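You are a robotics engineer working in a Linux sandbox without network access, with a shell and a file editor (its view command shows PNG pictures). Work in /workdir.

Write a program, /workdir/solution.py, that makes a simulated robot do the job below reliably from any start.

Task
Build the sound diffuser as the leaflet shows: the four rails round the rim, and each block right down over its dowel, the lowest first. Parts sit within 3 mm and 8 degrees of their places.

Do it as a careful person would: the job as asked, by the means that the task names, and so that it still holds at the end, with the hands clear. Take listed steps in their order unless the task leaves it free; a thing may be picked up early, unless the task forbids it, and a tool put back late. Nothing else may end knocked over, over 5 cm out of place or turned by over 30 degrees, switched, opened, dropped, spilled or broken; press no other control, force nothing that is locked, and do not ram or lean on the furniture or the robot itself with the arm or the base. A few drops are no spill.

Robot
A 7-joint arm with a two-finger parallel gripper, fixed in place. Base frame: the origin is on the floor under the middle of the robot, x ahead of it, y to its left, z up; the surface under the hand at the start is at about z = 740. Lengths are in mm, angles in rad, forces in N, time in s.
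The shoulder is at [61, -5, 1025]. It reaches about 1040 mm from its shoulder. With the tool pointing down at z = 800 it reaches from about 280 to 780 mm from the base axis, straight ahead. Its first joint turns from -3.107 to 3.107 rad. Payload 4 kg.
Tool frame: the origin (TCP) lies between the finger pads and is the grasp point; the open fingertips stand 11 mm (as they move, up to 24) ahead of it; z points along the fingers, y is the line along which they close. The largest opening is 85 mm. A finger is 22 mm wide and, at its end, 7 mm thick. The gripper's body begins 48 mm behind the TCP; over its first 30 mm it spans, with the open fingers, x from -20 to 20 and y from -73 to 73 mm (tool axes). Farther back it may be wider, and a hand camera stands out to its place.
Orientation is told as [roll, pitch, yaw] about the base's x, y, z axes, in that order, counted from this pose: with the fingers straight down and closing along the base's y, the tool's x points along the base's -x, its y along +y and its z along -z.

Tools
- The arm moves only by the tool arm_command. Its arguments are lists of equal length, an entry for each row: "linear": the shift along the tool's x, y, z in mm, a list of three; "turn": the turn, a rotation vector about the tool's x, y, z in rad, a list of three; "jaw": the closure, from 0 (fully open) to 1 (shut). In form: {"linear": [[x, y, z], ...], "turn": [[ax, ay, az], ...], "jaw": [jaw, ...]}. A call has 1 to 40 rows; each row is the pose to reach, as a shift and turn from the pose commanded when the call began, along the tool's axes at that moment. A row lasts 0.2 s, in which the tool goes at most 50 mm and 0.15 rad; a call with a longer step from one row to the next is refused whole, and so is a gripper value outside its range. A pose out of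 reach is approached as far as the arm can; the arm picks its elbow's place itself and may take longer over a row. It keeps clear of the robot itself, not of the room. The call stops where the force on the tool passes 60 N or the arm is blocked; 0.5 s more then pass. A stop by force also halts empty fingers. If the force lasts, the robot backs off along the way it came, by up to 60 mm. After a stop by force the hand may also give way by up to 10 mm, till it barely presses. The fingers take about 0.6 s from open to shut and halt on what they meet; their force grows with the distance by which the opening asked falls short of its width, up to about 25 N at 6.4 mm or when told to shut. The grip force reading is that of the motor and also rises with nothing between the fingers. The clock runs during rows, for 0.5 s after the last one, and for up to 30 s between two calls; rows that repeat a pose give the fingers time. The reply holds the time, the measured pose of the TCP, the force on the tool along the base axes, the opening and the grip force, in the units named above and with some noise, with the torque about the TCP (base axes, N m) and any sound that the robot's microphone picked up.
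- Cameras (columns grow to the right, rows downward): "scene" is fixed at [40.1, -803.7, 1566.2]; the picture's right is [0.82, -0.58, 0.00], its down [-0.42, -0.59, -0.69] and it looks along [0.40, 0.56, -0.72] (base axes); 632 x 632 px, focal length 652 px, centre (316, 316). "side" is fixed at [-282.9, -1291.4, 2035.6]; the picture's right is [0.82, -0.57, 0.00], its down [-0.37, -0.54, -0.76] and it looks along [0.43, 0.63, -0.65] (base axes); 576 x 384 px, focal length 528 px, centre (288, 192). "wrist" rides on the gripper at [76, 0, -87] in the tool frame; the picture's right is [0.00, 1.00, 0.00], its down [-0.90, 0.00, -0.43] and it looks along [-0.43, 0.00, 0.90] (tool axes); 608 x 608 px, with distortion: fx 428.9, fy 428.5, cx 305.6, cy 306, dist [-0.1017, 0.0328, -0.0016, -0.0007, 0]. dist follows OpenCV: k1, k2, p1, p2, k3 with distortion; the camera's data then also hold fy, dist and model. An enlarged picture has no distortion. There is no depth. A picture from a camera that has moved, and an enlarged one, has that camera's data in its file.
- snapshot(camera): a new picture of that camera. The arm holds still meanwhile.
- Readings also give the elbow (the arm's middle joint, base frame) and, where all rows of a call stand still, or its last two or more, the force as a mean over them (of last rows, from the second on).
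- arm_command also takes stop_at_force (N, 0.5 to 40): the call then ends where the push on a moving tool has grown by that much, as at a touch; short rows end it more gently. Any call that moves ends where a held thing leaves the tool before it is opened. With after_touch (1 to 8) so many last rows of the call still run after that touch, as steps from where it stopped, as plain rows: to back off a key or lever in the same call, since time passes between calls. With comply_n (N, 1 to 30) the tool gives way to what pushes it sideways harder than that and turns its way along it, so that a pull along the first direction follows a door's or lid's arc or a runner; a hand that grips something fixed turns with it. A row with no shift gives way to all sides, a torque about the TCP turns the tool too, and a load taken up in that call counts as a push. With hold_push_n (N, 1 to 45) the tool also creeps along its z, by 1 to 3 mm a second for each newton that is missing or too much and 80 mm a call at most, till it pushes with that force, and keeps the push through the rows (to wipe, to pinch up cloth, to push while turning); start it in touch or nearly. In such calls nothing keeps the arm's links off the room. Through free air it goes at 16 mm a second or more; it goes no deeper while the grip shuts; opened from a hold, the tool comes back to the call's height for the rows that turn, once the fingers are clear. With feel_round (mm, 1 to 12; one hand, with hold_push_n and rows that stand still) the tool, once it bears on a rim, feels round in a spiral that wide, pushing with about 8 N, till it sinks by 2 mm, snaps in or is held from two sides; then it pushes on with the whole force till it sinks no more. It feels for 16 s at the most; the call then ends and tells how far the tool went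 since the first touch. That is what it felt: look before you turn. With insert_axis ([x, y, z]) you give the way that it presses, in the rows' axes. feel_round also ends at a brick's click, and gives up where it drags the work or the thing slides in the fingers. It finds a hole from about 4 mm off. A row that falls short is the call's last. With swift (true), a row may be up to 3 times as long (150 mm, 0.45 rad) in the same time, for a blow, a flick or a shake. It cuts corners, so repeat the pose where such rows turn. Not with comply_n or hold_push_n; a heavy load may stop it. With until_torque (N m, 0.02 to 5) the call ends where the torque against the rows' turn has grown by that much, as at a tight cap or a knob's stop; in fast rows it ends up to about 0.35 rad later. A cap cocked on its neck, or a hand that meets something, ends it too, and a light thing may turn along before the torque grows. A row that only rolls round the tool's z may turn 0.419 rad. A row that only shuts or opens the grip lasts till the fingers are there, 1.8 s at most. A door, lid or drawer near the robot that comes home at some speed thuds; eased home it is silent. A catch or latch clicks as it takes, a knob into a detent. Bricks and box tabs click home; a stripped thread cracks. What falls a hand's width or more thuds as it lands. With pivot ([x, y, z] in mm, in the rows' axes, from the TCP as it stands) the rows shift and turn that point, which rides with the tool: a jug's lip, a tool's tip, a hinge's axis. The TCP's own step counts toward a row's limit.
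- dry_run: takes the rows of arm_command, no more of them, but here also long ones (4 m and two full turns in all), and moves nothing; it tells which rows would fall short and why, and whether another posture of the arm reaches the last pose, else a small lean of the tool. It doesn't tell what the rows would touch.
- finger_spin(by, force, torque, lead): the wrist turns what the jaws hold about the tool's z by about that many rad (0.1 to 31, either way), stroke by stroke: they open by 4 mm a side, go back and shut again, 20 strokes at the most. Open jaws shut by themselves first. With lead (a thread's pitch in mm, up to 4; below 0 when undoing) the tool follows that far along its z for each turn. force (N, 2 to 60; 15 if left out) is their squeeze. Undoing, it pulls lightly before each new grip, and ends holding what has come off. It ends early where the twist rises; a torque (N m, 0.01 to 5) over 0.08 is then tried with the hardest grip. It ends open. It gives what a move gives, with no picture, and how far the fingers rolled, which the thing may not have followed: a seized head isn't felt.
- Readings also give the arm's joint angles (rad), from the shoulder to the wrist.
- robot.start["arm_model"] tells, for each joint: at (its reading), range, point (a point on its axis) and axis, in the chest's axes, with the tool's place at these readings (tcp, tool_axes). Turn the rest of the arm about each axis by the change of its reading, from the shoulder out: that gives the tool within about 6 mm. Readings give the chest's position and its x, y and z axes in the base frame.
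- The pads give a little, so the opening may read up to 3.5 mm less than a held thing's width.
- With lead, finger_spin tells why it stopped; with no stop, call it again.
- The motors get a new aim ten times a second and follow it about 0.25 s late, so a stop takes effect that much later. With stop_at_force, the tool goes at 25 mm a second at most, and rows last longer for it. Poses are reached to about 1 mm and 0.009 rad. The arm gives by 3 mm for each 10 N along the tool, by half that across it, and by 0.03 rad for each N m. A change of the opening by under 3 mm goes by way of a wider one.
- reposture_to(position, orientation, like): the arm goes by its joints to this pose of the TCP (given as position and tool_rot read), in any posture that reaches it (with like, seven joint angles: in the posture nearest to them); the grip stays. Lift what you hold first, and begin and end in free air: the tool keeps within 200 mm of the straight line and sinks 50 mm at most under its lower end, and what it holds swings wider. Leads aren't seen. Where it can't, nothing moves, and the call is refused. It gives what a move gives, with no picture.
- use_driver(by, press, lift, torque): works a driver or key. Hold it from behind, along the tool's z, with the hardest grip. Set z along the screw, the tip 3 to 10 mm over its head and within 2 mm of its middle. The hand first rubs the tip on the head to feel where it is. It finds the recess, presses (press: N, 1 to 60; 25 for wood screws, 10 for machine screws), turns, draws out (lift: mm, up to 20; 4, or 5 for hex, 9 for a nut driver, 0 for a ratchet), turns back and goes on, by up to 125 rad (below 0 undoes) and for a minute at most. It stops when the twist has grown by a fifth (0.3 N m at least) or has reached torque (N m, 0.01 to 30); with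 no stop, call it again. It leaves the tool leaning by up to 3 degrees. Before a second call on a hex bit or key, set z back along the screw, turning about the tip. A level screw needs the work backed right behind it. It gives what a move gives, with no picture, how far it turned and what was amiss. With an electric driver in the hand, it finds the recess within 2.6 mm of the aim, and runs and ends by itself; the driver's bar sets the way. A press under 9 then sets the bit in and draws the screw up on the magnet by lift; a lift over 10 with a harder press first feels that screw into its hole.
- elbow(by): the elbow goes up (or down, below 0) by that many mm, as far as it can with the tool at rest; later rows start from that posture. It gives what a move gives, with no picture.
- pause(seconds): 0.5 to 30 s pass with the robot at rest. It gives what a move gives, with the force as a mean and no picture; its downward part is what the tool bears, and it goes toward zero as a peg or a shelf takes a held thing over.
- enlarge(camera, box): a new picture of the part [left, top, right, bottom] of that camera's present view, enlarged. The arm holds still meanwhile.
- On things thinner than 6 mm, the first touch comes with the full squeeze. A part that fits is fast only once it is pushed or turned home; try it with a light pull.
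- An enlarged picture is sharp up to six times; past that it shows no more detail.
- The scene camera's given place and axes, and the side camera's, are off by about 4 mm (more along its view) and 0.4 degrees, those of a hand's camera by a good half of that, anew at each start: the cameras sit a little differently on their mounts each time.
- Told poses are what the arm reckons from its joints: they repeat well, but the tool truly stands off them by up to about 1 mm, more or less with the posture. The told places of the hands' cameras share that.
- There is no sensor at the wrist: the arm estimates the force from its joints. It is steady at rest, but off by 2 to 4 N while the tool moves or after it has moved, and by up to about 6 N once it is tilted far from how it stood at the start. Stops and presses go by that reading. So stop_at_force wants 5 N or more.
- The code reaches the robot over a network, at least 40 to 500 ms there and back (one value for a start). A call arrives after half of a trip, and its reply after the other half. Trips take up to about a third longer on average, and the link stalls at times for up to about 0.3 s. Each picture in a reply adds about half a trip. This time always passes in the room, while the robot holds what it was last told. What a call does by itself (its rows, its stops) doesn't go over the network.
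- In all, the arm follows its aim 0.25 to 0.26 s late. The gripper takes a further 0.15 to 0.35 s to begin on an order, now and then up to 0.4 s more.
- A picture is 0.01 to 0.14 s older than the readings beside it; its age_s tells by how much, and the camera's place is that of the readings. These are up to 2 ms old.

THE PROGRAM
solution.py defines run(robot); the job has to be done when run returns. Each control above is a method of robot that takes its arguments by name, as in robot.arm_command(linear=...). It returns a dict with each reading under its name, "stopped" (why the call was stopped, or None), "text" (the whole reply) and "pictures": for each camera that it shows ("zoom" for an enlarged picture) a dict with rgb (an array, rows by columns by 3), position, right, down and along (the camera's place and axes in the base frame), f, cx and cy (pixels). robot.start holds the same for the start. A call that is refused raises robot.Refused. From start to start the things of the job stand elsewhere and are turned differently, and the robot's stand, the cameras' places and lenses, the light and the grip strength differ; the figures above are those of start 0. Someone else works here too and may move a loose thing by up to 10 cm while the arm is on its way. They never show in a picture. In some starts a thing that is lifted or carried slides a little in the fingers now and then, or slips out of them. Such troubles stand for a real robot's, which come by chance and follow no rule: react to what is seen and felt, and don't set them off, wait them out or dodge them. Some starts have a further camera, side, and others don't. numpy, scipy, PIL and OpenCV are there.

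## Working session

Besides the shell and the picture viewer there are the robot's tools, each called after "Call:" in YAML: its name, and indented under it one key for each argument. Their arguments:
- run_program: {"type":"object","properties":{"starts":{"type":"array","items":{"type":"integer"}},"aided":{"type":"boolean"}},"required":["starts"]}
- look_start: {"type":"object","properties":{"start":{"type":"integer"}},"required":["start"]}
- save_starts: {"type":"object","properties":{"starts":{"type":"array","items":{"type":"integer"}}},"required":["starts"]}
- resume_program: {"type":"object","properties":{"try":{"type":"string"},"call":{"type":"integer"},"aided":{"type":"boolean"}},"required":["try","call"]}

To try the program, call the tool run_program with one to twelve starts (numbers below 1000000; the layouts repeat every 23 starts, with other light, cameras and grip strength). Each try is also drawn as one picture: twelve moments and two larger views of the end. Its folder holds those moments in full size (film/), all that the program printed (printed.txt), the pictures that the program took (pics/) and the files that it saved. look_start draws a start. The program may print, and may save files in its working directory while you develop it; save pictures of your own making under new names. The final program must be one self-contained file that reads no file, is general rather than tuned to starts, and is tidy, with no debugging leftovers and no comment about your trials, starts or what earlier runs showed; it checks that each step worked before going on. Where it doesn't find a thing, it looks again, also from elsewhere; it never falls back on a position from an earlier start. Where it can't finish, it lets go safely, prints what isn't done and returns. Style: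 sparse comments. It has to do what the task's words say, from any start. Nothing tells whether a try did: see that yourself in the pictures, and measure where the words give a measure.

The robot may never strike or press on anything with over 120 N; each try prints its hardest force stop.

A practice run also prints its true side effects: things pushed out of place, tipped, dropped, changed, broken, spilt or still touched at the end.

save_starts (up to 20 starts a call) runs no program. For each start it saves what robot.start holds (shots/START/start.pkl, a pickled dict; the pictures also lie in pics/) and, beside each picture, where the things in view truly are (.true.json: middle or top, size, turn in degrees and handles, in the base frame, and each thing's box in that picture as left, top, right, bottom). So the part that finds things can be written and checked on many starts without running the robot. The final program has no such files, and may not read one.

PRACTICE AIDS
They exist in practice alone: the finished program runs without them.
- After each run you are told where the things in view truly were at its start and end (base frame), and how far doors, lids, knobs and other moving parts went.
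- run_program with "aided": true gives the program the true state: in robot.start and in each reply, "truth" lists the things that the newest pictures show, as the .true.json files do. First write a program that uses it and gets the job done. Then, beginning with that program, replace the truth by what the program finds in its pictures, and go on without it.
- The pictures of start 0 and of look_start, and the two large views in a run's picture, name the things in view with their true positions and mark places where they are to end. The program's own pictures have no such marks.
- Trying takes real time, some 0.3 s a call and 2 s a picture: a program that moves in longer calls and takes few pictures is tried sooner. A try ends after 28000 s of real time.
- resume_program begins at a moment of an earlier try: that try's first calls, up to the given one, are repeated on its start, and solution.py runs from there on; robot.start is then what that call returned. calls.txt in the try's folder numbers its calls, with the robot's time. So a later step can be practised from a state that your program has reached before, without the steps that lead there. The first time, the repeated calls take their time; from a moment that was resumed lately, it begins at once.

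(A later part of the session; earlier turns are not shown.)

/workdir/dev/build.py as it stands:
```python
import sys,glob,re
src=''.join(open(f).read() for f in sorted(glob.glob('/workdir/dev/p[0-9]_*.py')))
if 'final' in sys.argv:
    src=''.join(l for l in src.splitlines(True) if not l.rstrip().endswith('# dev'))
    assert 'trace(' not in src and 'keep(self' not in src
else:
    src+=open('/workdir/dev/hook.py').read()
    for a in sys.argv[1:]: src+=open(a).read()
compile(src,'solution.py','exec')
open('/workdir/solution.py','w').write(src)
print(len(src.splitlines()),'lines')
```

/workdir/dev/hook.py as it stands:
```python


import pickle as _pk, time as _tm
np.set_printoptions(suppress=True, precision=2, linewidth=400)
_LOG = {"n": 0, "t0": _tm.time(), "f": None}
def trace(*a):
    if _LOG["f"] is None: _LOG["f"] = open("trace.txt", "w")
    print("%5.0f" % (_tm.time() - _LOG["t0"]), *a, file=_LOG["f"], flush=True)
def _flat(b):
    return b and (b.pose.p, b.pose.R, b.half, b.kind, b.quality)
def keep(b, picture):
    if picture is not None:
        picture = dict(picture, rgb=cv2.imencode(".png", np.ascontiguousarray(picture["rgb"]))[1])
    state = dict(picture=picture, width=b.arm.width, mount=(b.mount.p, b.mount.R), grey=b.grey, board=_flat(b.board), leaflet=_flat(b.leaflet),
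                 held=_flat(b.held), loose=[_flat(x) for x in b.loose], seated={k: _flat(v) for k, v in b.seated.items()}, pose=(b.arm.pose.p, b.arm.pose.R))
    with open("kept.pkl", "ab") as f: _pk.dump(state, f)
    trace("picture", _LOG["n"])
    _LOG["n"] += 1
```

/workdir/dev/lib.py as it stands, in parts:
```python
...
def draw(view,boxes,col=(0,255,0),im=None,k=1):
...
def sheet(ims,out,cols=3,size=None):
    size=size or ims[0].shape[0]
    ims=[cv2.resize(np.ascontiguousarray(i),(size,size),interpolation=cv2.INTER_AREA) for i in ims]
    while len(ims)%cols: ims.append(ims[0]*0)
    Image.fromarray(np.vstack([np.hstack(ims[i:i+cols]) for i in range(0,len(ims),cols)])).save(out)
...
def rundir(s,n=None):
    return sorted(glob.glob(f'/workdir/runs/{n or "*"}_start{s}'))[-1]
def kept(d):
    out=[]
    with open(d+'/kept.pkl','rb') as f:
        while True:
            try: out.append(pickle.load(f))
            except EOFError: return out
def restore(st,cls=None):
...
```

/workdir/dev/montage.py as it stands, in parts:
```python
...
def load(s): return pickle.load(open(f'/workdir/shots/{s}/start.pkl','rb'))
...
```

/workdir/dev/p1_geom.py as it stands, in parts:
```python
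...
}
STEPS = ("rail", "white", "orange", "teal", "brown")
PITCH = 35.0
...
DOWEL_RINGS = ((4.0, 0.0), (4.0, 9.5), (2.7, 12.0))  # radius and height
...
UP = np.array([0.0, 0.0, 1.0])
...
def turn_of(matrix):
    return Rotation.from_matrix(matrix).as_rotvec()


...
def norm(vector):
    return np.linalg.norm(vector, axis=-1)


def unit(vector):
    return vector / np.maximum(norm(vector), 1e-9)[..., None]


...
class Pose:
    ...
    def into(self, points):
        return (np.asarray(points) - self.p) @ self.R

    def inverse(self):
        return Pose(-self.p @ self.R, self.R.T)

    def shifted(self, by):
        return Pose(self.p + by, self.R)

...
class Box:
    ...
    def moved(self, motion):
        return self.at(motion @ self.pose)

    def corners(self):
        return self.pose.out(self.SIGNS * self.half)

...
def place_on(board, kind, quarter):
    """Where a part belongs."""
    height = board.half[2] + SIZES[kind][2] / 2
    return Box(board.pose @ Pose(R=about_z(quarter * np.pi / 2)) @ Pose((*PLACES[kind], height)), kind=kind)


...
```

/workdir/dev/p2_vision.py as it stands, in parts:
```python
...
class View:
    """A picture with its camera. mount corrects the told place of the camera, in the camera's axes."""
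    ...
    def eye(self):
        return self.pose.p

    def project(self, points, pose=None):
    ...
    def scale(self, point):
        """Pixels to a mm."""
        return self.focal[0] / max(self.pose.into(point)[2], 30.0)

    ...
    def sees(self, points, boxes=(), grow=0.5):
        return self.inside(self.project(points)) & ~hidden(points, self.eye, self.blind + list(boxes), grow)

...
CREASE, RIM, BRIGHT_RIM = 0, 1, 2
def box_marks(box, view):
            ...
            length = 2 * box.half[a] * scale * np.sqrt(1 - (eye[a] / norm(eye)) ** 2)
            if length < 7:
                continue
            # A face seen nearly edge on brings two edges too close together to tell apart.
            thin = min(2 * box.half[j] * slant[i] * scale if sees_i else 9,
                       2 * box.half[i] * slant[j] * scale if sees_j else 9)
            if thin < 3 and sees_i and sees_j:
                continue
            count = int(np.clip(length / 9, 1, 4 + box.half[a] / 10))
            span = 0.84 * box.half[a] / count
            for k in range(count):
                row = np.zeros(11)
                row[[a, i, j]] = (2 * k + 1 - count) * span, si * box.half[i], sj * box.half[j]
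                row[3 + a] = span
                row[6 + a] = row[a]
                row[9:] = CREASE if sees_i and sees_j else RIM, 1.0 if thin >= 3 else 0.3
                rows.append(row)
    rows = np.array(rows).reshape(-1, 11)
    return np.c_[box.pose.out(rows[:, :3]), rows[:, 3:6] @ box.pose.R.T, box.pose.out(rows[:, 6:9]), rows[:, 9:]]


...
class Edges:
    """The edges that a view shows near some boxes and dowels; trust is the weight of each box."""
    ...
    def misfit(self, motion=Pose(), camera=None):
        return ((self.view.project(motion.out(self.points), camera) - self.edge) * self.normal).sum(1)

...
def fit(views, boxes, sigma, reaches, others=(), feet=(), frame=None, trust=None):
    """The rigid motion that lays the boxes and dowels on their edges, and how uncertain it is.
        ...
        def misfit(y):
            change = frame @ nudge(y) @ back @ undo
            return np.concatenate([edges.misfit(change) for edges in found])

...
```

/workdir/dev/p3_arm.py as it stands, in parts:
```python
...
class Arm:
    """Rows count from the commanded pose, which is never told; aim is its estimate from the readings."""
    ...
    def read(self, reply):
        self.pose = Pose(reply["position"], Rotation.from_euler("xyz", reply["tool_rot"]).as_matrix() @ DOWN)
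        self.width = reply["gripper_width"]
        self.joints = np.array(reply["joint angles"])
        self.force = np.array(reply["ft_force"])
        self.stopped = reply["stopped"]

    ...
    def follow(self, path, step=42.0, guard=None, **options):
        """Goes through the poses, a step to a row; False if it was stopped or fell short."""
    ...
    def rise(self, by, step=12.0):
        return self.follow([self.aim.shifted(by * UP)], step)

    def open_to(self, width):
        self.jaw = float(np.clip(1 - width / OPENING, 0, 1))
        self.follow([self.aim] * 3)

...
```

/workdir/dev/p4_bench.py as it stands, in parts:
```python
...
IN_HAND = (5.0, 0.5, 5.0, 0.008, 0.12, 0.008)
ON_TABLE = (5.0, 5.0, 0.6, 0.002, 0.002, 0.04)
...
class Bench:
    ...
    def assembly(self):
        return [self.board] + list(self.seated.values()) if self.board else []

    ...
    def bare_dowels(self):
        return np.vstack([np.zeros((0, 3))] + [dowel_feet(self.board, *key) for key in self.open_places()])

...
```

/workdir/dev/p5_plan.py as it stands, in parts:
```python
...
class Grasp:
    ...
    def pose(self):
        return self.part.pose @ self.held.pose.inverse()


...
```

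View /workdir/view/m1.png

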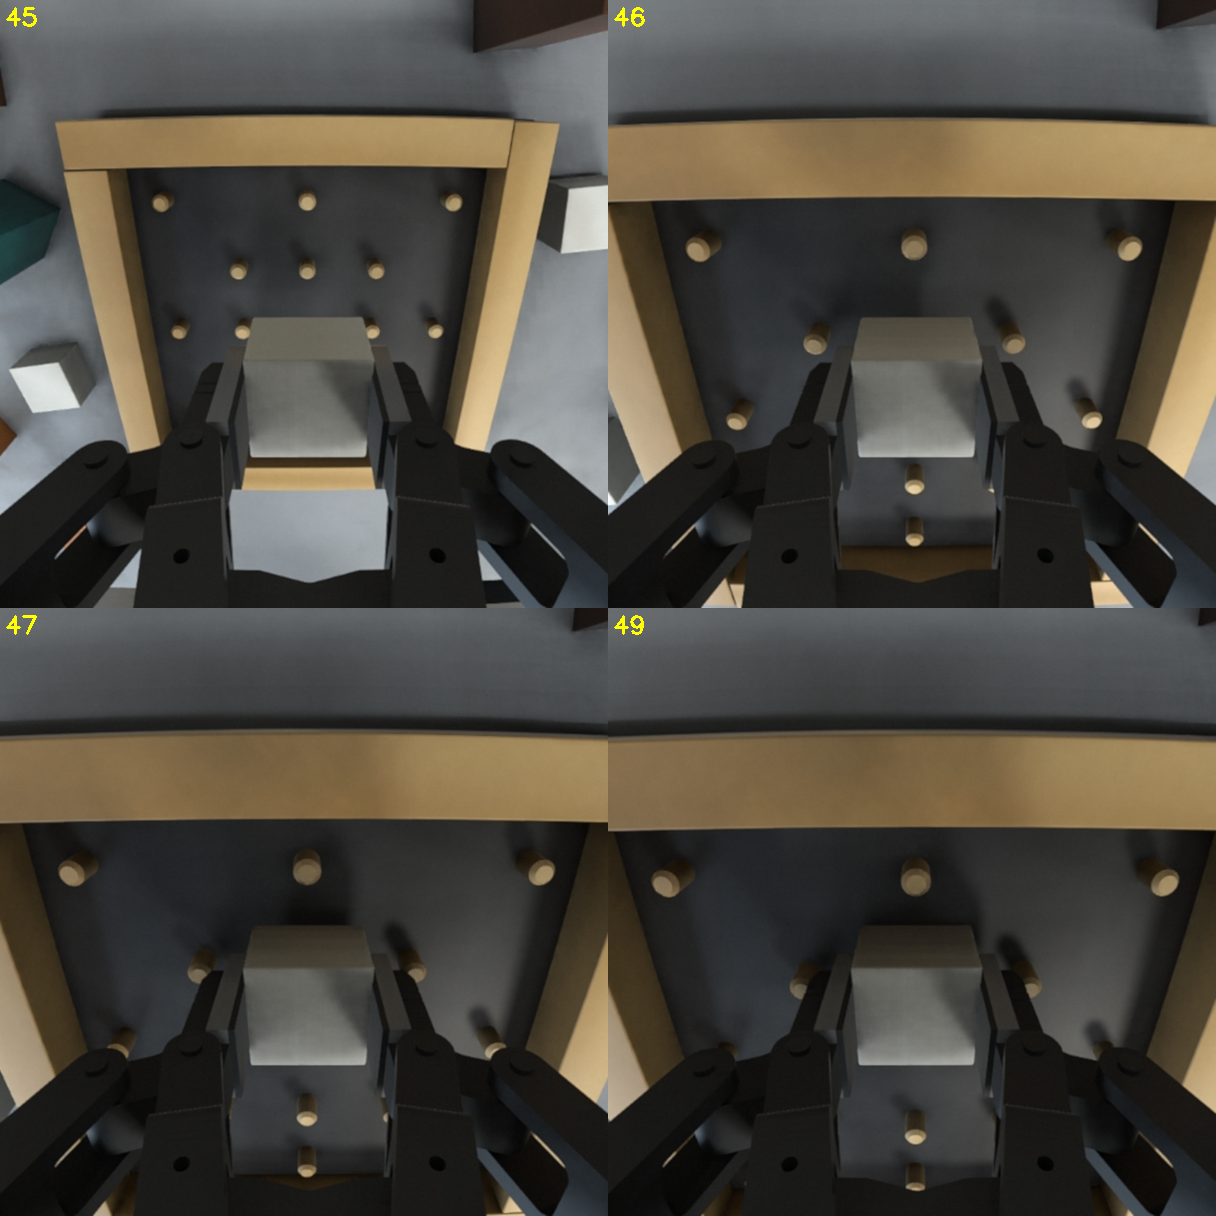

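```bash
cd /workdir; cat runs/010_start9/printed.txt | cut -c1-150; cat > dev/t8.py <<'E'
exec(open('/workdir/dev/lib.py').read())
K=kept(rundir(9,'009'))
ims=[]
for i in (45,46,47,49):
    b,v=restore(K[i]); n,_=restore(dict(K[47],picture=None))
    box=n.held.moved(v.tool)
    e=Edges(v,[box],(),[],1.0)
    L=box.pose.into(e.points); Lt=v.tool.into(e.points)
    m=e.misfit()
    print(i,n.held.p)
    if i in (45,46):
      for p,mm,w,c,t in zip(Lt,m,e.weight,e.contrast,e.type): print('  ',p.round(1),round(mm,2),round(w,2),round(c,3),t)
    im=draw(v,[box],(255,0,255),k=4)
    for q in e.edge: cv2.circle(im,tuple(np.int32((q+.5)*4)),2,(0,255,0),-1)
    ims.append(im[290*4:490*4,208*4:408*4])
sheet(ims,'/workdir/view/m1.png',2,700)
E
python3 dev/t8.py
```

```text
0 [-0.5 -0.3  8.3] [ 0.2 -0.8  0.6] stopped in row 12: the force on the tool changed by as much as was asked; the commanded pose now lies on the row's
0 [-0.4 -0.2  8.4] [-0.7 -0.2  0. ] stopped in row 12: the force on the tool changed by as much as was asked; the commanded pose now lies on the row's
0 [-0.1  0.1  8.6] [ 0.  -0.2 -0.1] stopped in row 12: the force on the tool changed by as much as was asked; the commanded pose now lies on the row's
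-0.7 [-0.5  0.1  7.9] [ 1.1  0.5 -1.1] stopped in row 12: the force on the tool changed by as much as was asked; the commanded pose now lies on the ro
-1.4 [-0.8  0.1 -0.2] [-1.  -0.4  5.1] None
-2.1 [-1.4 -0.1 -0.3] [ 1.6 -0.1  5.3] None
0.7 [-0.3 -0.3  9.3] [-0.1 -0.6  0.9] stopped in row 10: the force on the tool changed by as much as was asked; the commanded pose now lies on the row
1.4 [ 1.8 -0.2 10.8] [-0.5  0.6  0.6] stopped in row 11: the force on the tool changed by as much as was asked; the commanded pose now lies on the row
13 [-1.   0.4 13. ] [ 0.6  0.3 -0.3] None
11 [-1.   0.5 11. ] [-0.1  0.1 -0.7] None
9 [-1.   0.2  9.1] [-0.5 -0.9  0.4] None
7 [-1.   0.3  8.3] [-1.1 -0.8  3.5] None
5 [-0.8  0.4  3.7] [-2.3  0.   0.3] None
3 [-0.8  0.4  3.3] [-2.7  0.1  1.9] None
1 [-0.9 -0.1  1.1] [-2.7 -0.1  1.8] None
-1 [-0.8  0.  -0.4] [-2.6 -0.1  1.9] None
-3 [-0.7  0.  -0.4] [-3.7 -0.3  6.8] None
45 [-1.14  0.05 18.1 ]
   [15.9 11.5 30.6] 0.12 1.0 0.161 1.0
   [15.9  5.7 30.6] 0.15 1.0 0.135 1.0
   [15.9  0.  30.6] 0.14 1.0 0.145 1.0
   [15.9 -5.7 30.5] 0.13 1.0 0.165 1.0
   [ 15.9 -11.4  30.5] 0.25 1.0 0.167 1.0
   [-18.2  11.5   5.7] -0.05 1.0 0.452 1.0
   [-18.2   5.8   5.7] 0.06 1.0 0.465 1.0
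   [-18.2   0.1   5.6] 0.12 1.0 0.464 1.0
   [-18.2  -5.6   5.6] 0.08 1.0 0.477 1.0
   [-18.2 -11.3   5.6] 0.02 1.0 0.477 1.0
   [15.8 11.6  5.6] -1.13 1.0 0.06 0.0
   [15.8  5.9  5.6] -1.27 1.0 0.072 0.0
   [15.8  0.1  5.6] -1.83 0.68 0.03 0.0
   [15.8 -5.6  5.5] 0.68 0.38 0.02 0.0
   [ 15.8 -11.3   5.5] 0.57 0.42 0.021 0.0
   [15.9 17.  26.5] -0.12 1.0 0.305 1.0
   [15.8 17.1 22.3] -0.21 0.75 0.032 1.0
   [15.8 17.1 18.1] -0.21 1.0 0.09 1.0
   [15.8 17.1 13.9] -0.12 1.0 0.157 1.0
   [15.8 17.1  9.7] -0.12 1.0 0.163 1.0
   [ 15.9 -17.   26.4] -0.41 1.0 0.214 1.0
   [ 15.9 -16.9  22.2] -0.18 1.0 0.041 1.0
   [ 15.9 -16.9  18. ] -2.34 1.0 0.083 1.0
   [ 15.9 -16.9  13.8] -0.2 1.0 0.148 1.0
   [ 15.9 -16.9   9.6] -0.02 1.0 0.171 1.0
46 [-1.14  0.05 18.1 ]
   [15.9 11.5 30.6] 0.21 1.0 0.113 1.0
   [15.9  5.7 30.6] 0.15 1.0 0.152 1.0
   [15.9  0.  30.6] 0.13 1.0 0.236 1.0
   [15.9 -5.7 30.5] 0.12 1.0 0.239 1.0
   [ 15.9 -11.4  30.5] 0.26 1.0 0.2 1.0
   [-18.2  11.5   5.7] -0.02 1.0 0.319 1.0
   [-18.2   5.8   5.7] 0.11 1.0 0.346 1.0
   [-18.2   0.1   5.6] 0.15 1.0 0.4 1.0
   [-18.2  -5.6   5.6] 0.14 1.0 0.402 1.0
   [-18.2 -11.3   5.6] 0.13 1.0 0.349 1.0
   [15.8 11.6  5.6] -1.43 0.09 0.011 0.0
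   [15.8  5.9  5.6] -1.48 0.24 0.016 0.0
   [15.8  0.1  5.6] -0.01 1.0 0.053 0.0
   [15.8 -5.6  5.5] 0.01 1.0 0.063 0.0
   [ 15.8 -11.3   5.5] 0.04 1.0 0.065 0.0
   [15.9 17.  26.5] -0.21 1.0 0.123 1.0
   [15.8 17.1 22.3] 0.13 1.0 0.112 1.0
   [15.8 17.1 18.1] -0.28 1.0 0.123 1.0
   [15.8 17.1 13.9] -0.22 1.0 0.158 1.0
   [15.8 17.1  9.7] -0.09 1.0 0.191 1.0
   [ 15.9 -17.   26.4] -0.33 1.0 0.175 1.0
   [ 15.9 -16.9  22.2] -0.25 1.0 0.156 1.0
   [ 15.9 -16.9  18. ] -0.11 1.0 0.163 1.0
   [ 15.9 -16.9  13.8] -0.23 1.0 0.179 1.0
   [ 15.9 -16.9   9.6] 0.2 1.0 0.176 1.0
47 [-1.14  0.05 18.1 ]
49 [-1.14  0.05 18.1 ]
```

View /workdir/view/m1.png

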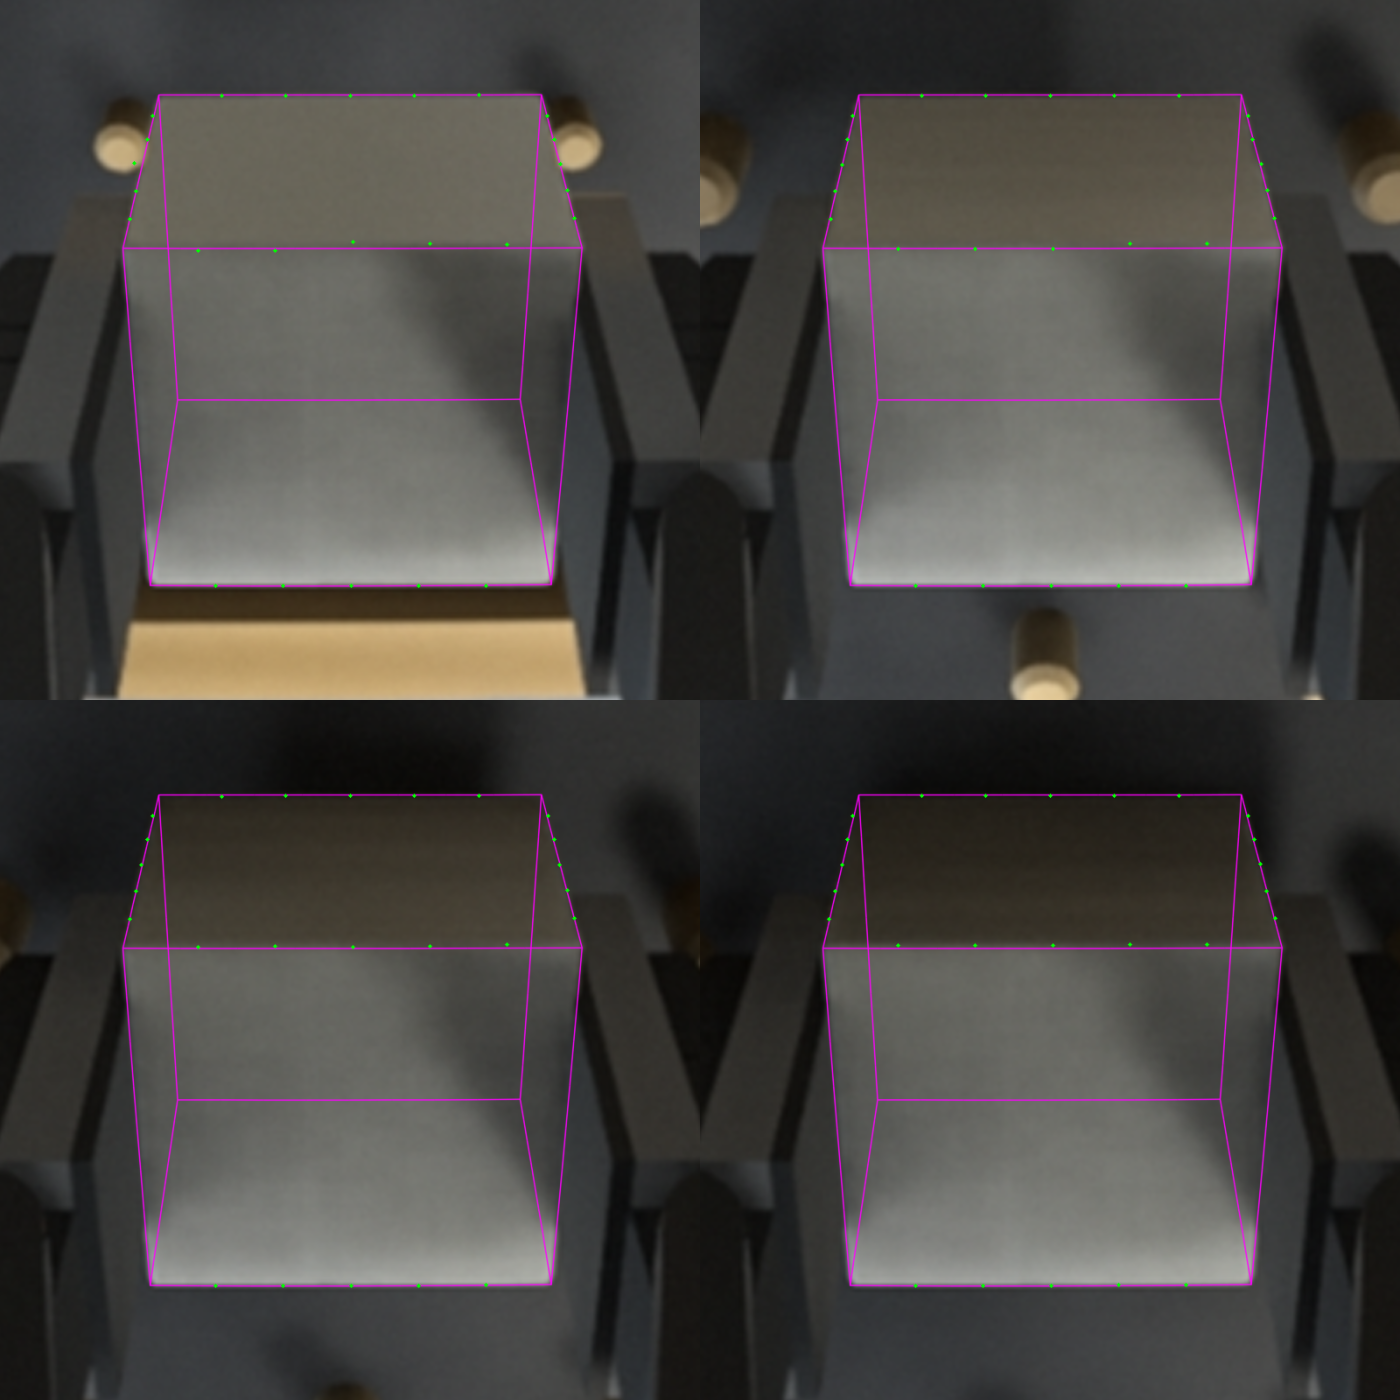

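```bash
cd /workdir; cat > dev/t8.py <<'E'
exec(open('/workdir/dev/lib.py').read())
K=kept(rundir(9,'009'))
ims=[]
n,_=restore(dict(K[47],picture=None))
near=place_on(n.board,'white',3)
for i in (45,46,47,48,49):
    b,v=restore(K[i]); 
    box=n.held.moved(v.tool)
    sc=n.loose+[box]
    out=[]
    for name,boxes,feet,oth in (('all',n.assembly(),n.bare_dowels(),[]),('dowels',[],n.bare_dowels(),n.assembly()),('rails',n.assembly()[1:],(),[n.board])):
        m,sp=fit([v],boxes,ON_TABLE,(2.5,1.2,1.0),sc+oth,feet,Pose(near.p))
        out+= [name,m.out(near.p)-near.p,turn_of(m.R)*1000]
    print(i,*out,'| held',box.p-near.p)
    if i==46:
        e=Edges(v,n.assembly(),n.bare_dowels(),sc,1.0)
        k=4
        im=cv2.resize(np.uint8(255*(v.rgb/255)**.6),None,fx=k,fy=k,interpolation=cv2.INTER_CUBIC)
        for q,p,w in zip(e.edge,v.project(e.points),e.weight):
            cv2.circle(im,tuple(np.int32((p+.5)*k)),2,(255,0,0),-1)
            if w>.2: cv2.circle(im,tuple(np.int32((q+.5)*k)),1,(0,255,0),-1)
        for c in v.project(n.bare_dowels()+UP*8)[v.sees(n.bare_dowels()+UP*12,sc)]:
            x,y=np.int32(c*k); ims.append(im[y-90:y+90,x-90:x+90])
print(n.mount.p,turn_of(n.mount.R)*1000)
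sheet(ims,'/workdir/view/m1.png',3,400)
E
python3 dev/t8.py
```

```text
45 all [-0.4  -0.11 -0.18] [1.78 1.31 0.02] dowels [-0.39 -0.11  0.08] [ 0.21 -0.13  0.58] rails [-0.31 -0.02 -0.35] [ 0.49 -0.45  0.35] | held [-0.29  0.2  93.66]
46 all [ 0.06 -0.    0.02] [ 0.64 -1.08  0.15] dowels [-0.07 -0.01  0.01] [-0.25 -1.68 -0.07] rails [ 0.11  0.18 -0.07] [-0.65 -1.59  0.64] | held [-1.03 -0.38 20.76]
47 all [ 0.19 -0.14  0.13] [ 0.36 -2.08 -0.34] dowels [ 0.04 -0.12 -0.01] [ 1.15 -1.14 -0.42] rails [ 0.26 -0.06  0.08] [-0.54 -3.64  0.4 ] | held [ 0.08 -0.4   8.38]
48 all [ 0.05 -0.02  0.09] [ 0.42 -1.49  0.2 ] dowels [-0.09 -0.01  0.02] [-0.21 -1.64  0.25] rails [ 0.1   0.15 -0.04] [-0.42 -2.42  0.54] | held [-0.37 -0.41 20.74]
49 all [ 0.26 -0.    0.1 ] [ 0.38  0.45 -0.25] dowels [ 0.17  0.02 -0.04] [ 0.81  0.71 -0.27] rails [ 0.12 -0.    0.08] [0.28 0.08 2.2 ] | held [ 0.13 -0.09 -0.18]
[-0.41  0.36 -1.49] [ 2.62 -2.54  0.11]
```

View /workdir/view/m1.png

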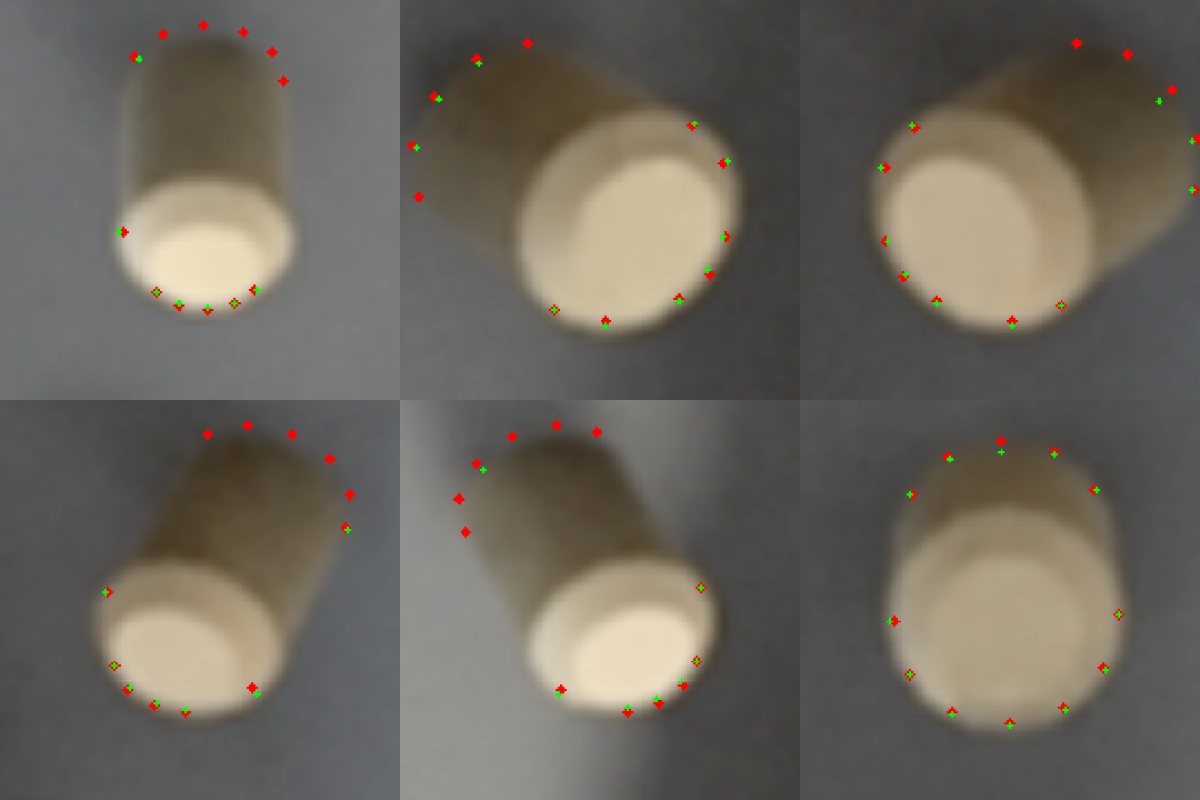

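```bash
cd /workdir; grep -n "" runs/009_start9/calls.txt | tail -48 | cut -c1-110 | head -24; cat > dev/x_z.py <<'E'

def run(robot):
    import pickle
    a=Arm(robot); a.jaw=1.0
    L=[]
    def shot(box=None):
        p=robot.enlarge(camera="wrist",box=box)["pictures"]["zoom"] if box else robot.snapshot(camera="wrist")["pictures"]["wrist"]
        L.append((p,a.pose.p,a.pose.R))
    shot(); shot([208,290,408,490]); shot([230,300,330,400]); shot([230,390,330,490]);shot([60,190,160,290])
    g=Pose([526.0,82.8,789.5],a.pose.R)
    a.follow([g.shifted([0,0,20])]*2,6.0)
    a.follow([g.shifted([0,0,-2])],1.6,20.0); print(a.pose.p-g.p,a.force,a.stopped)
    shot(); shot([208,290,408,490])
    for d in ([1,0],[2,0],[3,0],[0,0],[-1,0],[-2,0],[-3,0],[0,0],[0,1],[0,2],[0,3],[0,0],[0,-1],[0,-2],[0,-3],[0,0]):
        a.follow([g.shifted([*d,3])]*3); print(d,a.pose.p-g.p,a.force)
    a.follow([g.shifted([0,0,-1])]*3)
    shot()
    a.open_to(45); a.rise(30); shot(); shot([208,200,408,400])
    pickle.dump(L,open("z.pkl","wb"))
E
python3 dev/build.py dev/x_z.py
```

```text
119:119 235.6 s arm_command
120:120 235.7 s snapshot
121:121 237.4 s arm_command
122:122 238.3 s arm_command
123:123 238.4 s snapshot
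124:124 244.6 s arm_command
125:125 244.7 s snapshot
126:126 246.4 s arm_command
127:127 248.2 s arm_command
128:128 248.3 s snapshot
129:129 250.6 s arm_command
130:130 253.8 s arm_command
131:131 253.9 s snapshot
132:132 255.9 s arm_command
133:133 259.9 s arm_command
134:134 260.0 s snapshot
135:135 262.7 s arm_command
136:136 264.8 s arm_command
137:137 266.4 s arm_command
138:138 268.1 s arm_command
139:139 270.9 s arm_command
140:140 270.9 s snapshot
141:141 274.8 s arm_command
142:142 274.9 s snapshot
1631 lines
```

```bash
cd /workdir; grep -n "snapshot" runs/009_start9/calls.txt | awk '{print NR-2, $0}' | sed -n 45,52p; head -3 runs/010_start9/calls.txt; grep -n "resum" runs/010_start9/* 2>/dev/null | head -3
```

```text
43 131:131 253.9 s snapshot
44 134:134 260.0 s snapshot
45 140:140 270.9 s snapshot
46 142:142 274.9 s snapshot
47 144:144 278.5 s snapshot
48 147:147 281.3 s snapshot
49 149:149 285.3 s snapshot
50 152:152 288.3 s snapshot
1 1.8 s arm_command
2 3.3 s reposture_to
3 5.4 s arm_command
```

Call:
resume_program:
  try: "runs/009_start9"
  call: 141

```text
start 9: the program ran to its end; ended at 304 s after 31 calls; force stops 0; side effects: none; picture: runs/011_start9/film.png
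truly, at the start (base frame, mm): dowel board middle [490.0, 84.0, 755.0], turned -2.0 degrees; frame rail middle [696.0, -376.0, 751.0], turned -1.0 degrees; frame rail middle [481.0, -351.0, 751.0], turned 11.0 degrees; frame rail middle [508.0, 463.0, 751.0], turned 8.0 degrees; frame rail middle [535.0, 582.0, 751.0], turned -146.0 degrees; white block middle [548.0, -66.0, 752.0], turned -85.0 degrees; white block middle [364.0, -126.0, 752.0], turned -84.0 degrees; white block middle [452.0, 246.0, 752.0], turned -83.0 degrees; white block middle [578.0, -276.0, 752.0], turned -125.0 degrees; orange block middle [401.0, 323.0, 765.0], turned -68.0 degrees; orange block middle [678.0, -103.0, 765.0], turned -103.0 degrees; orange block middle [557.0, 305.0, 765.0], turned -96.0 degrees; orange block middle [350.0, 251.0, 765.0], turned -54.0 degrees; teal block middle [421.0, -157.0, 777.0], turned -94.0 degrees; teal block middle [551.0, 242.0, 777.0], turned 148.0 degrees; teal block middle [593.0, -176.0, 777.0], turned -85.0 degrees
truly, at the end (base frame, mm): dowel board middle [490.0, 84.0, 755.0], turned -2.0 degrees; frame rail middle [391.0, 76.0, 771.0], turned -92.0 degrees; frame rail middle [588.0, 91.0, 771.0], turned 88.0 degrees; frame rail middle [497.0, -14.0, 771.0], turned 178.0 degrees; frame rail middle [483.0, 182.0, 771.0], turned 178.0 degrees; white block middle [548.0, -66.0, 752.0], turned -85.0 degrees; white block middle [525.0, 82.0, 772.0], turned -92.0 degrees; white block middle [452.0, 246.0, 752.0], turned -83.0 degrees; white block middle [578.0, -276.0, 752.0], turned -125.0 degrees; orange block middle [401.0, 323.0, 765.0], turned -68.0 degrees; orange block middle [678.0, -103.0, 765.0], turned -103.0 degrees; orange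 block middle [557.0, 305.0, 765.0], turned -96.0 degrees; orange block middle [350.0, 251.0, 765.0], turned -54.0 degrees; teal block middle [421.0, -157.0, 777.0], turned -94.0 degrees; teal block middle [551.0, 242.0, 777.0], turned 148.0 degrees; teal block middle [593.0, -176.0, 777.0], turned -85.0 degrees
[ 0.5  0.1 -0.2] [-0.6 -0.4  3.6] None
[1, 0] [0.7 0.1 1.5] [-1.  -0.6 -1.1]
[2, 0] [0.7 0.1 2. ] [-2.2 -0.5 -1.4]
[3, 0] [ 1.6 -0.1  2.7] [-5.1 -0.4 -0.9]
[0, 0] [1.2 0.2 3.4] [-1.2 -0.8 -0.8]
[-1, 0] [0.5 0.3 3.1] [ 2.1 -0.9 -0.4]
[-2, 0] [0.4 0.3 3.2] [ 4.5 -0.9 -1.4]
[-3, 0] [-0.8 -0.2  4. ] [ 6.2  0.4 -1.2]
[0, 0] [-0.5  0.   2.9] [2.2 0.2 0. ]
[0, 1] [-0.5  0.5  2.8] [ 1.4 -1.4  0. ]
[0, 2] [-0.5  0.5  2.8] [ 1.  -2.3  0. ]
[0, 3] [-0.5  0.5  2.9] [ 0.5 -4.5 -0.3]
[0, 0] [-0.6  0.4  2.9] [ 0.6 -2.3 -0.9]
[0, -1] [-0.6  0.3  2.9] [ 0.8 -0.8 -0.8]
[0, -2] [-0.5 -0.5  2.7] [ 1.1  2.4 -0.3]
[0, -3] [-0.3 -0.6  2.6] [-0.1  4.6  0. ]
[0, 0] [-0.5 -0.5  3.4] [ 0.4  0.9 -0.7]
```

```bash
cd /workdir; cat > dev/t9.py <<'E'
exec(open('/workdir/dev/lib.py').read())
K=kept(rundir(9,'009')); n,_=restore(dict(K[47],picture=None))
L=pickle.load(open(rundir(9,'011')+'/z.pkl','rb'))
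ims=[]
for i,(p,pos,R) in enumerate(L):
    print(i,p['rgb'].shape,{k:v for k,v in p.items() if k in('f','cx','cy','position','along')})
    if i in (1,2,3,4,6,9):
        v=View(p,n.mount)
        im=np.uint8(255*(v.rgb/255)**.7)
        if i<7:
            box=n.held.moved(Pose(pos,R))
            for q in v.project(box.corners()): cv2.circle(im,tuple(np.int32(q+.5)),2,(255,0,255),-1)
        ims.append(im)
sheet(ims,'/workdir/view/m1.png',3,608)
E
python3 dev/t9.py
```

```text
0 (608, 608, 3) {'position': array([600.8,  80.7, 897.8]), 'along': array([-0.42,  0.01, -0.91]), 'f': 428.9, 'cx': 305.6, 'cy': 306.0}
1 (608, 608, 3) {'position': array([600.8,  80.7, 897.8]), 'along': array([-0.42,  0.01, -0.91]), 'f': 1270.5, 'cx': 296.2, 'cy': 47.4}
2 (608, 608, 3) {'position': array([600.8,  80.7, 897.9]), 'along': array([-0.42,  0.01, -0.91]), 'f': 2582.9, 'cx': 459.6, 'cy': 36.3}
3 (608, 608, 3) {'position': array([600.9,  80.7, 897.9]), 'along': array([-0.42,  0.01, -0.91]), 'f': 2504.6, 'cx': 456.7, 'cy': -493.5}
4 (608, 608, 3) {'position': array([600.9,  80.7, 898. ]), 'along': array([-0.42,  0.01, -0.91]), 'f': 2427.0, 'cx': 1441.0, 'cy': 689.5}
5 (608, 608, 3) {'position': array([601.7,  81.2, 876.8]), 'along': array([-0.42,  0.01, -0.91]), 'f': 428.9, 'cx': 305.6, 'cy': 306.0}
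6 (608, 608, 3) {'position': array([601.7,  81.2, 876.7]), 'along': array([-0.42,  0.01, -0.91]), 'f': 1270.5, 'cx': 296.2, 'cy': 47.4}
7 (608, 608, 3) {'position': array([601.3,  80.7, 876.8]), 'along': array([-0.42,  0.01, -0.91]), 'f': 428.9, 'cx': 305.6, 'cy': 306.0}
8 (608, 608, 3) {'position': array([601.5,  81. , 906.1]), 'along': array([-0.42,  0.01, -0.91]), 'f': 428.9, 'cx': 305.6, 'cy': 306.0}
9 (608, 608, 3) {'position': array([601.6,  81. , 906.1]), 'along': array([-0.42,  0.01, -0.91]), 'f': 1287.5, 'cx': 296.3, 'cy': 321.9}
```

View /workdir/view/m1.png

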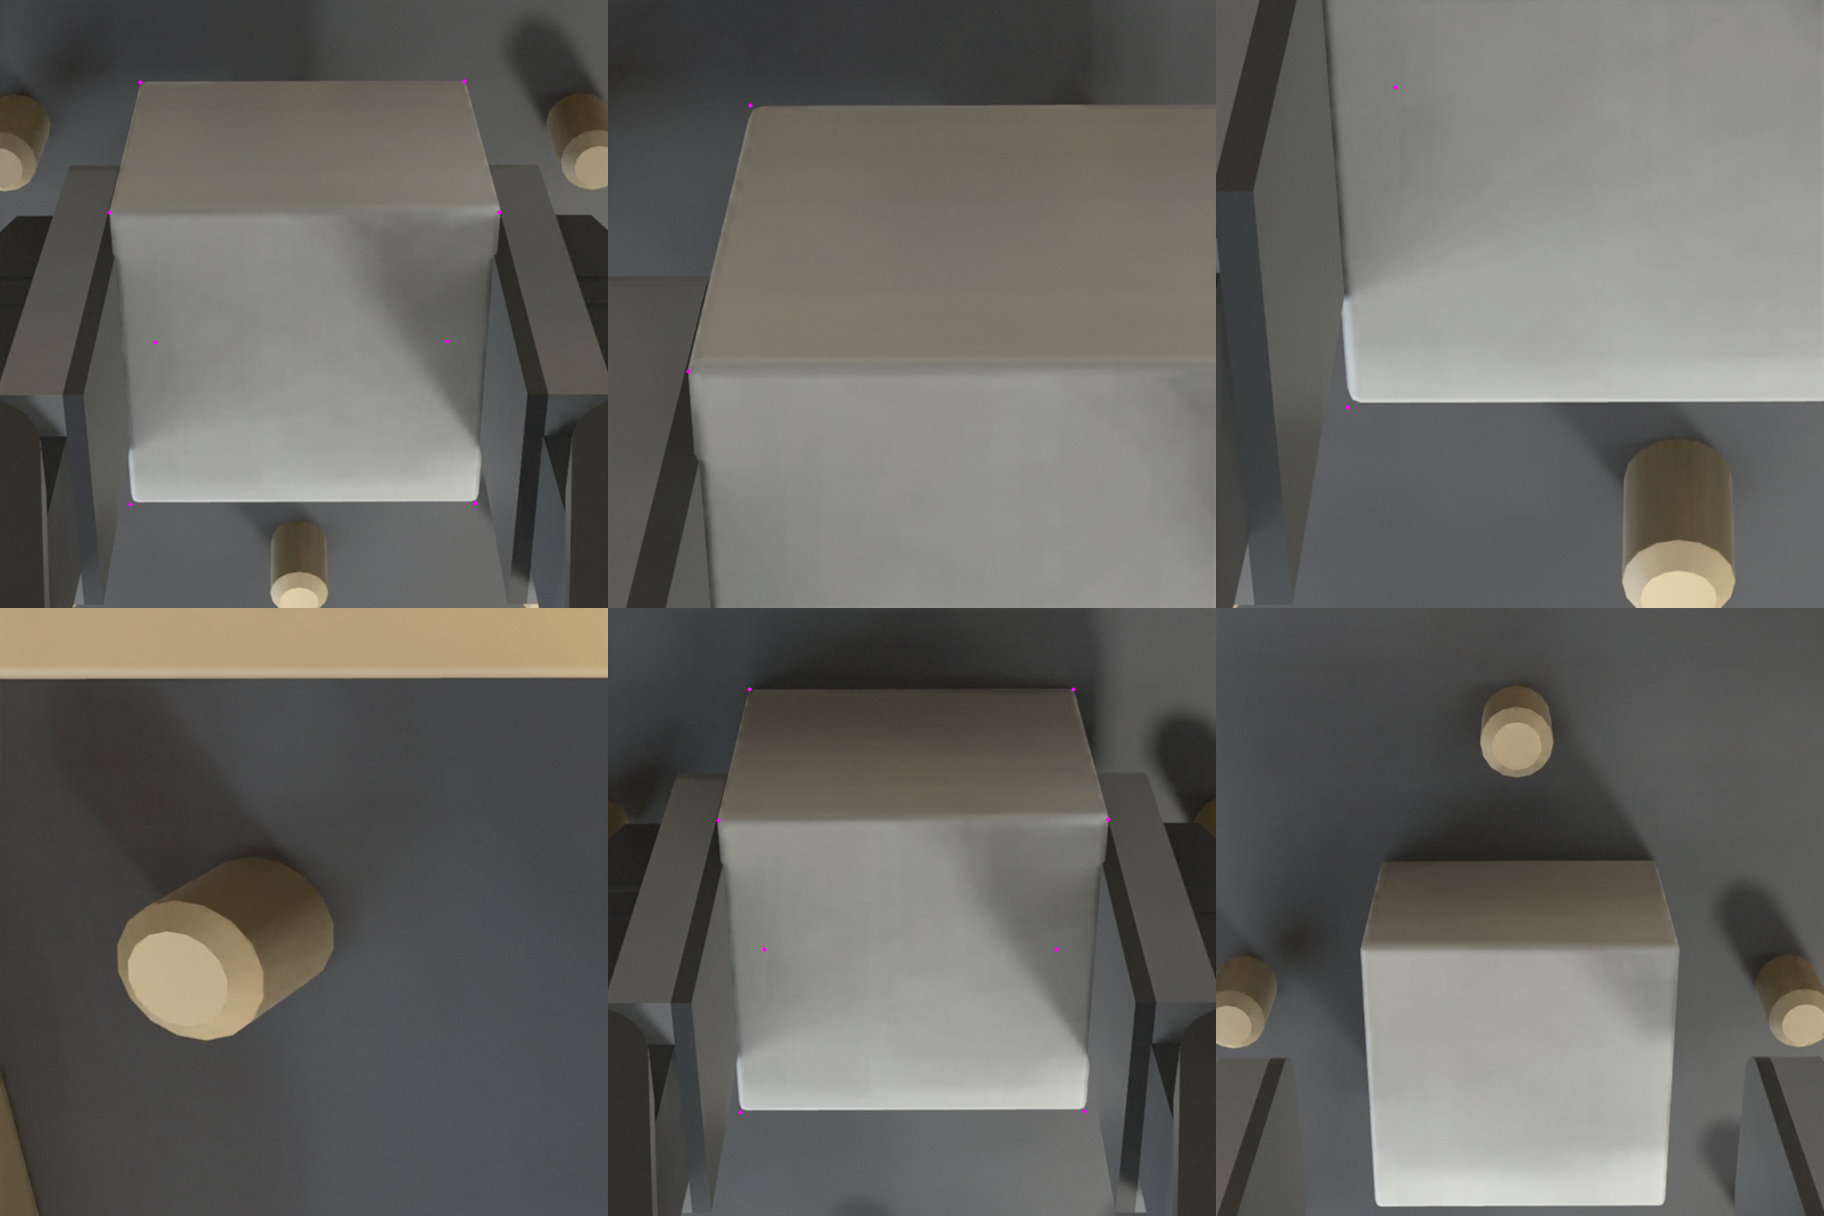

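```bash
cd /workdir; python3 - <<'E'
s=open('dev/p2_vision.py').read()
old=s[s.index("            count = int(np.clip(length / 9"):s.index("                row[3 + a] = span")]
new='''            count = int(np.clip(length / 9, 1, 4 + box.half[a] / 10))
            span = 0.84 * box.half[a] / count
            corner = np.array([si, sj]) * box.half[[i, j]]
            bulge = unit(np.ones(2) if sees_i and sees_j else np.abs(corner - eye[[i, j]])[::-1])
            corner -= np.sign(corner) * ROUNDING * (1 - bulge)
            for k in range(count):
                row = np.zeros(11)
                row[[a, i, j]] = (2 * k + 1 - count) * span, *corner
'''
s=s.replace(old,new); open('dev/p2_vision.py','w').write(s)
s=open('dev/p1_geom.py').read()
s=s.replace('STEPS = (','ROUNDING = 1.0  # of all edges\nSTEPS = (',1); open('dev/p1_geom.py','w').write(s)
E
cat > dev/t9.py <<'E'
exec(open('/workdir/dev/lib.py').read())
K=kept(rundir(9,'009')); n,_=restore(dict(K[47],picture=None))
L=pickle.load(open(rundir(9,'011')+'/z.pkl','rb'))
V=[View(p,n.mount,34) for p,_,_ in L]
for ROUNDING in (0,.6,.8,1.0,1.2):
  print('r',ROUNDING)
  for idx in ([0],[1],[2,3],[5],[6]):
    v=V[idx[0]]; vs=[V[i] for i in idx]
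    box=n.held.moved(v.tool)
    m,sp=fit(vs,[box],IN_HAND,(2.0,1.0,.6,.4),frame=v.tool); box=box.moved(m)
    es=[Edges(w,[box],(),[],.5) for w in vs]
    r=np.concatenate([e.misfit()[(e.type==RIM)&(e.weight>.5)]/w.scale(box.p) for e,w in zip(es,vs)])
    print('  ',idx,box.moved(v.tool.inverse()).p,turn_of(m.R)*1000,'rms mm %.3f'%r.std(),len(r))
E
python3 dev/t9.py
```

```text
r 0
   [0] [-1.15  0.04 18.12] [ 1.48 -0.47 -0.64] rms mm 0.054 20
   [1] [-1.26  0.04 18.27] [ -0.28 -12.45   2.27] rms mm 0.062 20
   [2, 3] [-1.63 -0.05 18.84] [ -5.39 -11.99   7.08] rms mm 0.005 11
   [5] [-1.07  0.07 18.09] [ 2.02 12.74  2.73] rms mm 0.073 20
   [6] [-1.23  0.08 18.26] [ 1.82 -7.79  3.75] rms mm 0.064 20
r 0.6
   [0] [-0.48  0.04 17.14] [ 1.47  0.01 -0.81] rms mm 0.040 20
   [1] [-0.59  0.05 17.28] [  0.27 -11.61   2.55] rms mm 0.023 20
   [2, 3] [-0.79  0.05 17.65] [ -5.44 -12.11   7.87] rms mm 0.006 11
   [5] [-0.4   0.05 17.11] [ 1.4  13.16  2.01] rms mm 0.050 20
   [6] [-0.57  0.06 17.29] [ 0.4  -7.01  3.33] rms mm 0.020 20
r 0.8
   [0] [-0.26  0.04 16.83] [ 1.96  0.2  -1.06] rms mm 0.044 21
   [1] [-0.36  0.05 16.96] [  0.31 -11.22   2.41] rms mm 0.019 20
   [2, 3] [-0.51  0.08 17.25] [ -5.59 -12.23   7.91] rms mm 0.005 11
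   [5] [-0.17  0.04 16.78] [ 1.29 13.37  1.96] rms mm 0.049 20
   [6] [-0.35  0.07 16.96] [ 0.2  -6.72  3.83] rms mm 0.013 20
r 1.0
   [0] [-0.04  0.05 16.51] [ 1.96  0.47 -1.03] rms mm 0.054 21
   [1] [-0.13  0.05 16.62] [  0.44 -10.93   2.21] rms mm 0.025 20
   [2, 3] [-0.24  0.09 16.84] [ -6.03 -13.77   6.54] rms mm 0.005 11
   [5] [ 0.05  0.04 16.45] [ 1.07 13.56  2.02] rms mm 0.054 20
   [6] [-0.14  0.07 16.66] [ 1.04 -6.15  3.89] rms mm 0.022 20
r 1.2
   [0] [ 0.17  0.05 16.19] [ 2.07  0.75 -1.14] rms mm 0.066 21
   [1] [ 0.08  0.08 16.31] [ -0.51 -10.16   4.26] rms mm 0.037 20
   [2, 3] [ 0.09  0.22 16.48] [ -2.06 -11.22  12.03] rms mm 0.079 15
   [5] [ 0.22  0.09 16.21] [ 3.89 14.2   3.03] rms mm 0.084 25
   [6] [ 0.07  0.08 16.35] [ 0.81 -5.65  4.6 ] rms mm 0.089 22
```

```bash
cd /workdir; sed -i 's/^ROUNDING = 1.0/ROUNDING = 0.8/' dev/p1_geom.py; cat > dev/t9.py <<'E'
exec(open('/workdir/dev/lib.py').read())
from scipy.optimize import least_squares
K=kept(rundir(9,'009')); n,_=restore(dict(K[47],picture=None))
L=pickle.load(open(rundir(9,'011')+'/z.pkl','rb'))
V=[View(p,n.mount,w) for (p,_,_),w in zip(L,[34]*8+[45]*2)]
near=place_on(n.board,'white',3)
S6=(2,2,2,.003,.003,.03)
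for idx in ([8],[9],[8,9]):
    vs=[V[i] for i in idx]
    m,sp=fit(vs,[near],S6,(2.0,1.0,.6,.4)); print(idx,'white',m.out(near.p)-near.p,sp[:3])
    feet=np.array([f for f in n.bare_dowels() if norm(f[:2]-near.p[:2])>5])
    m,sp=fit(vs,[],S6,(2.0,1.0,.6,.4),n.assembly()+[near],feet,Pose(near.p)); print(idx,'dowels',m.out(near.p)-near.p,sp[:3])
    if idx==[8]:
        m,sp=fit(vs,n.assembly()[1:],S6,(2.0,1.0,.6,.4),[n.board,near],(),Pose(near.p)); print(idx,'rails',m.out(near.p)-near.p,sp[:3])
# dowel shape from zoom 4 and 9 and 1: overlay rings
ims=[]
for i,sc in ((4,1),(9,1),(3,1)):
    v=V[i]; im=np.uint8(255*(v.rgb/255)**.7)
    for f in n.bare_dowels():
        for r,z in DOWEL_RINGS:
            a=np.linspace(0,2*np.pi,25); P=f+np.c_[r*np.cos(a),r*np.sin(a),z+0*a]
            for q in v.project(P): 
                if abs(q).max()<1000: cv2.circle(im,tuple(np.int32(q+.5)),1,(255,0,255),-1)
    ims.append(im)
ims=[ims[0][220:470,100:350],ims[1][50:200,230:380],ims[2][408:608,360:560]]
sheet([cv2.resize(i,(600,600),interpolation=cv2.INTER_CUBIC) for i in ims],'/workdir/view/m1.png',3,600)
E
python3 dev/t9.py
```

```text
[8] white [ 0.29 -0.28  0.97] [0.13 0.05 0.24]
[8] dowels [-0.45  0.01 -0.12] [0.06 0.05 0.1 ]
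[8] rails [-0.45  0.12 -0.55] [0.05 0.15 0.06]
[9] white [ 0.07 -0.3   0.76] [0.04 0.02 0.08]
[9] dowels [-0.31  0.02  0.44] [0.04 0.02 0.11]
[8, 9] white [ 0.16 -0.29  0.83] [0.04 0.02 0.07]
[8, 9] dowels [-0.39  0.01  0.22] [0.04 0.02 0.09]
```

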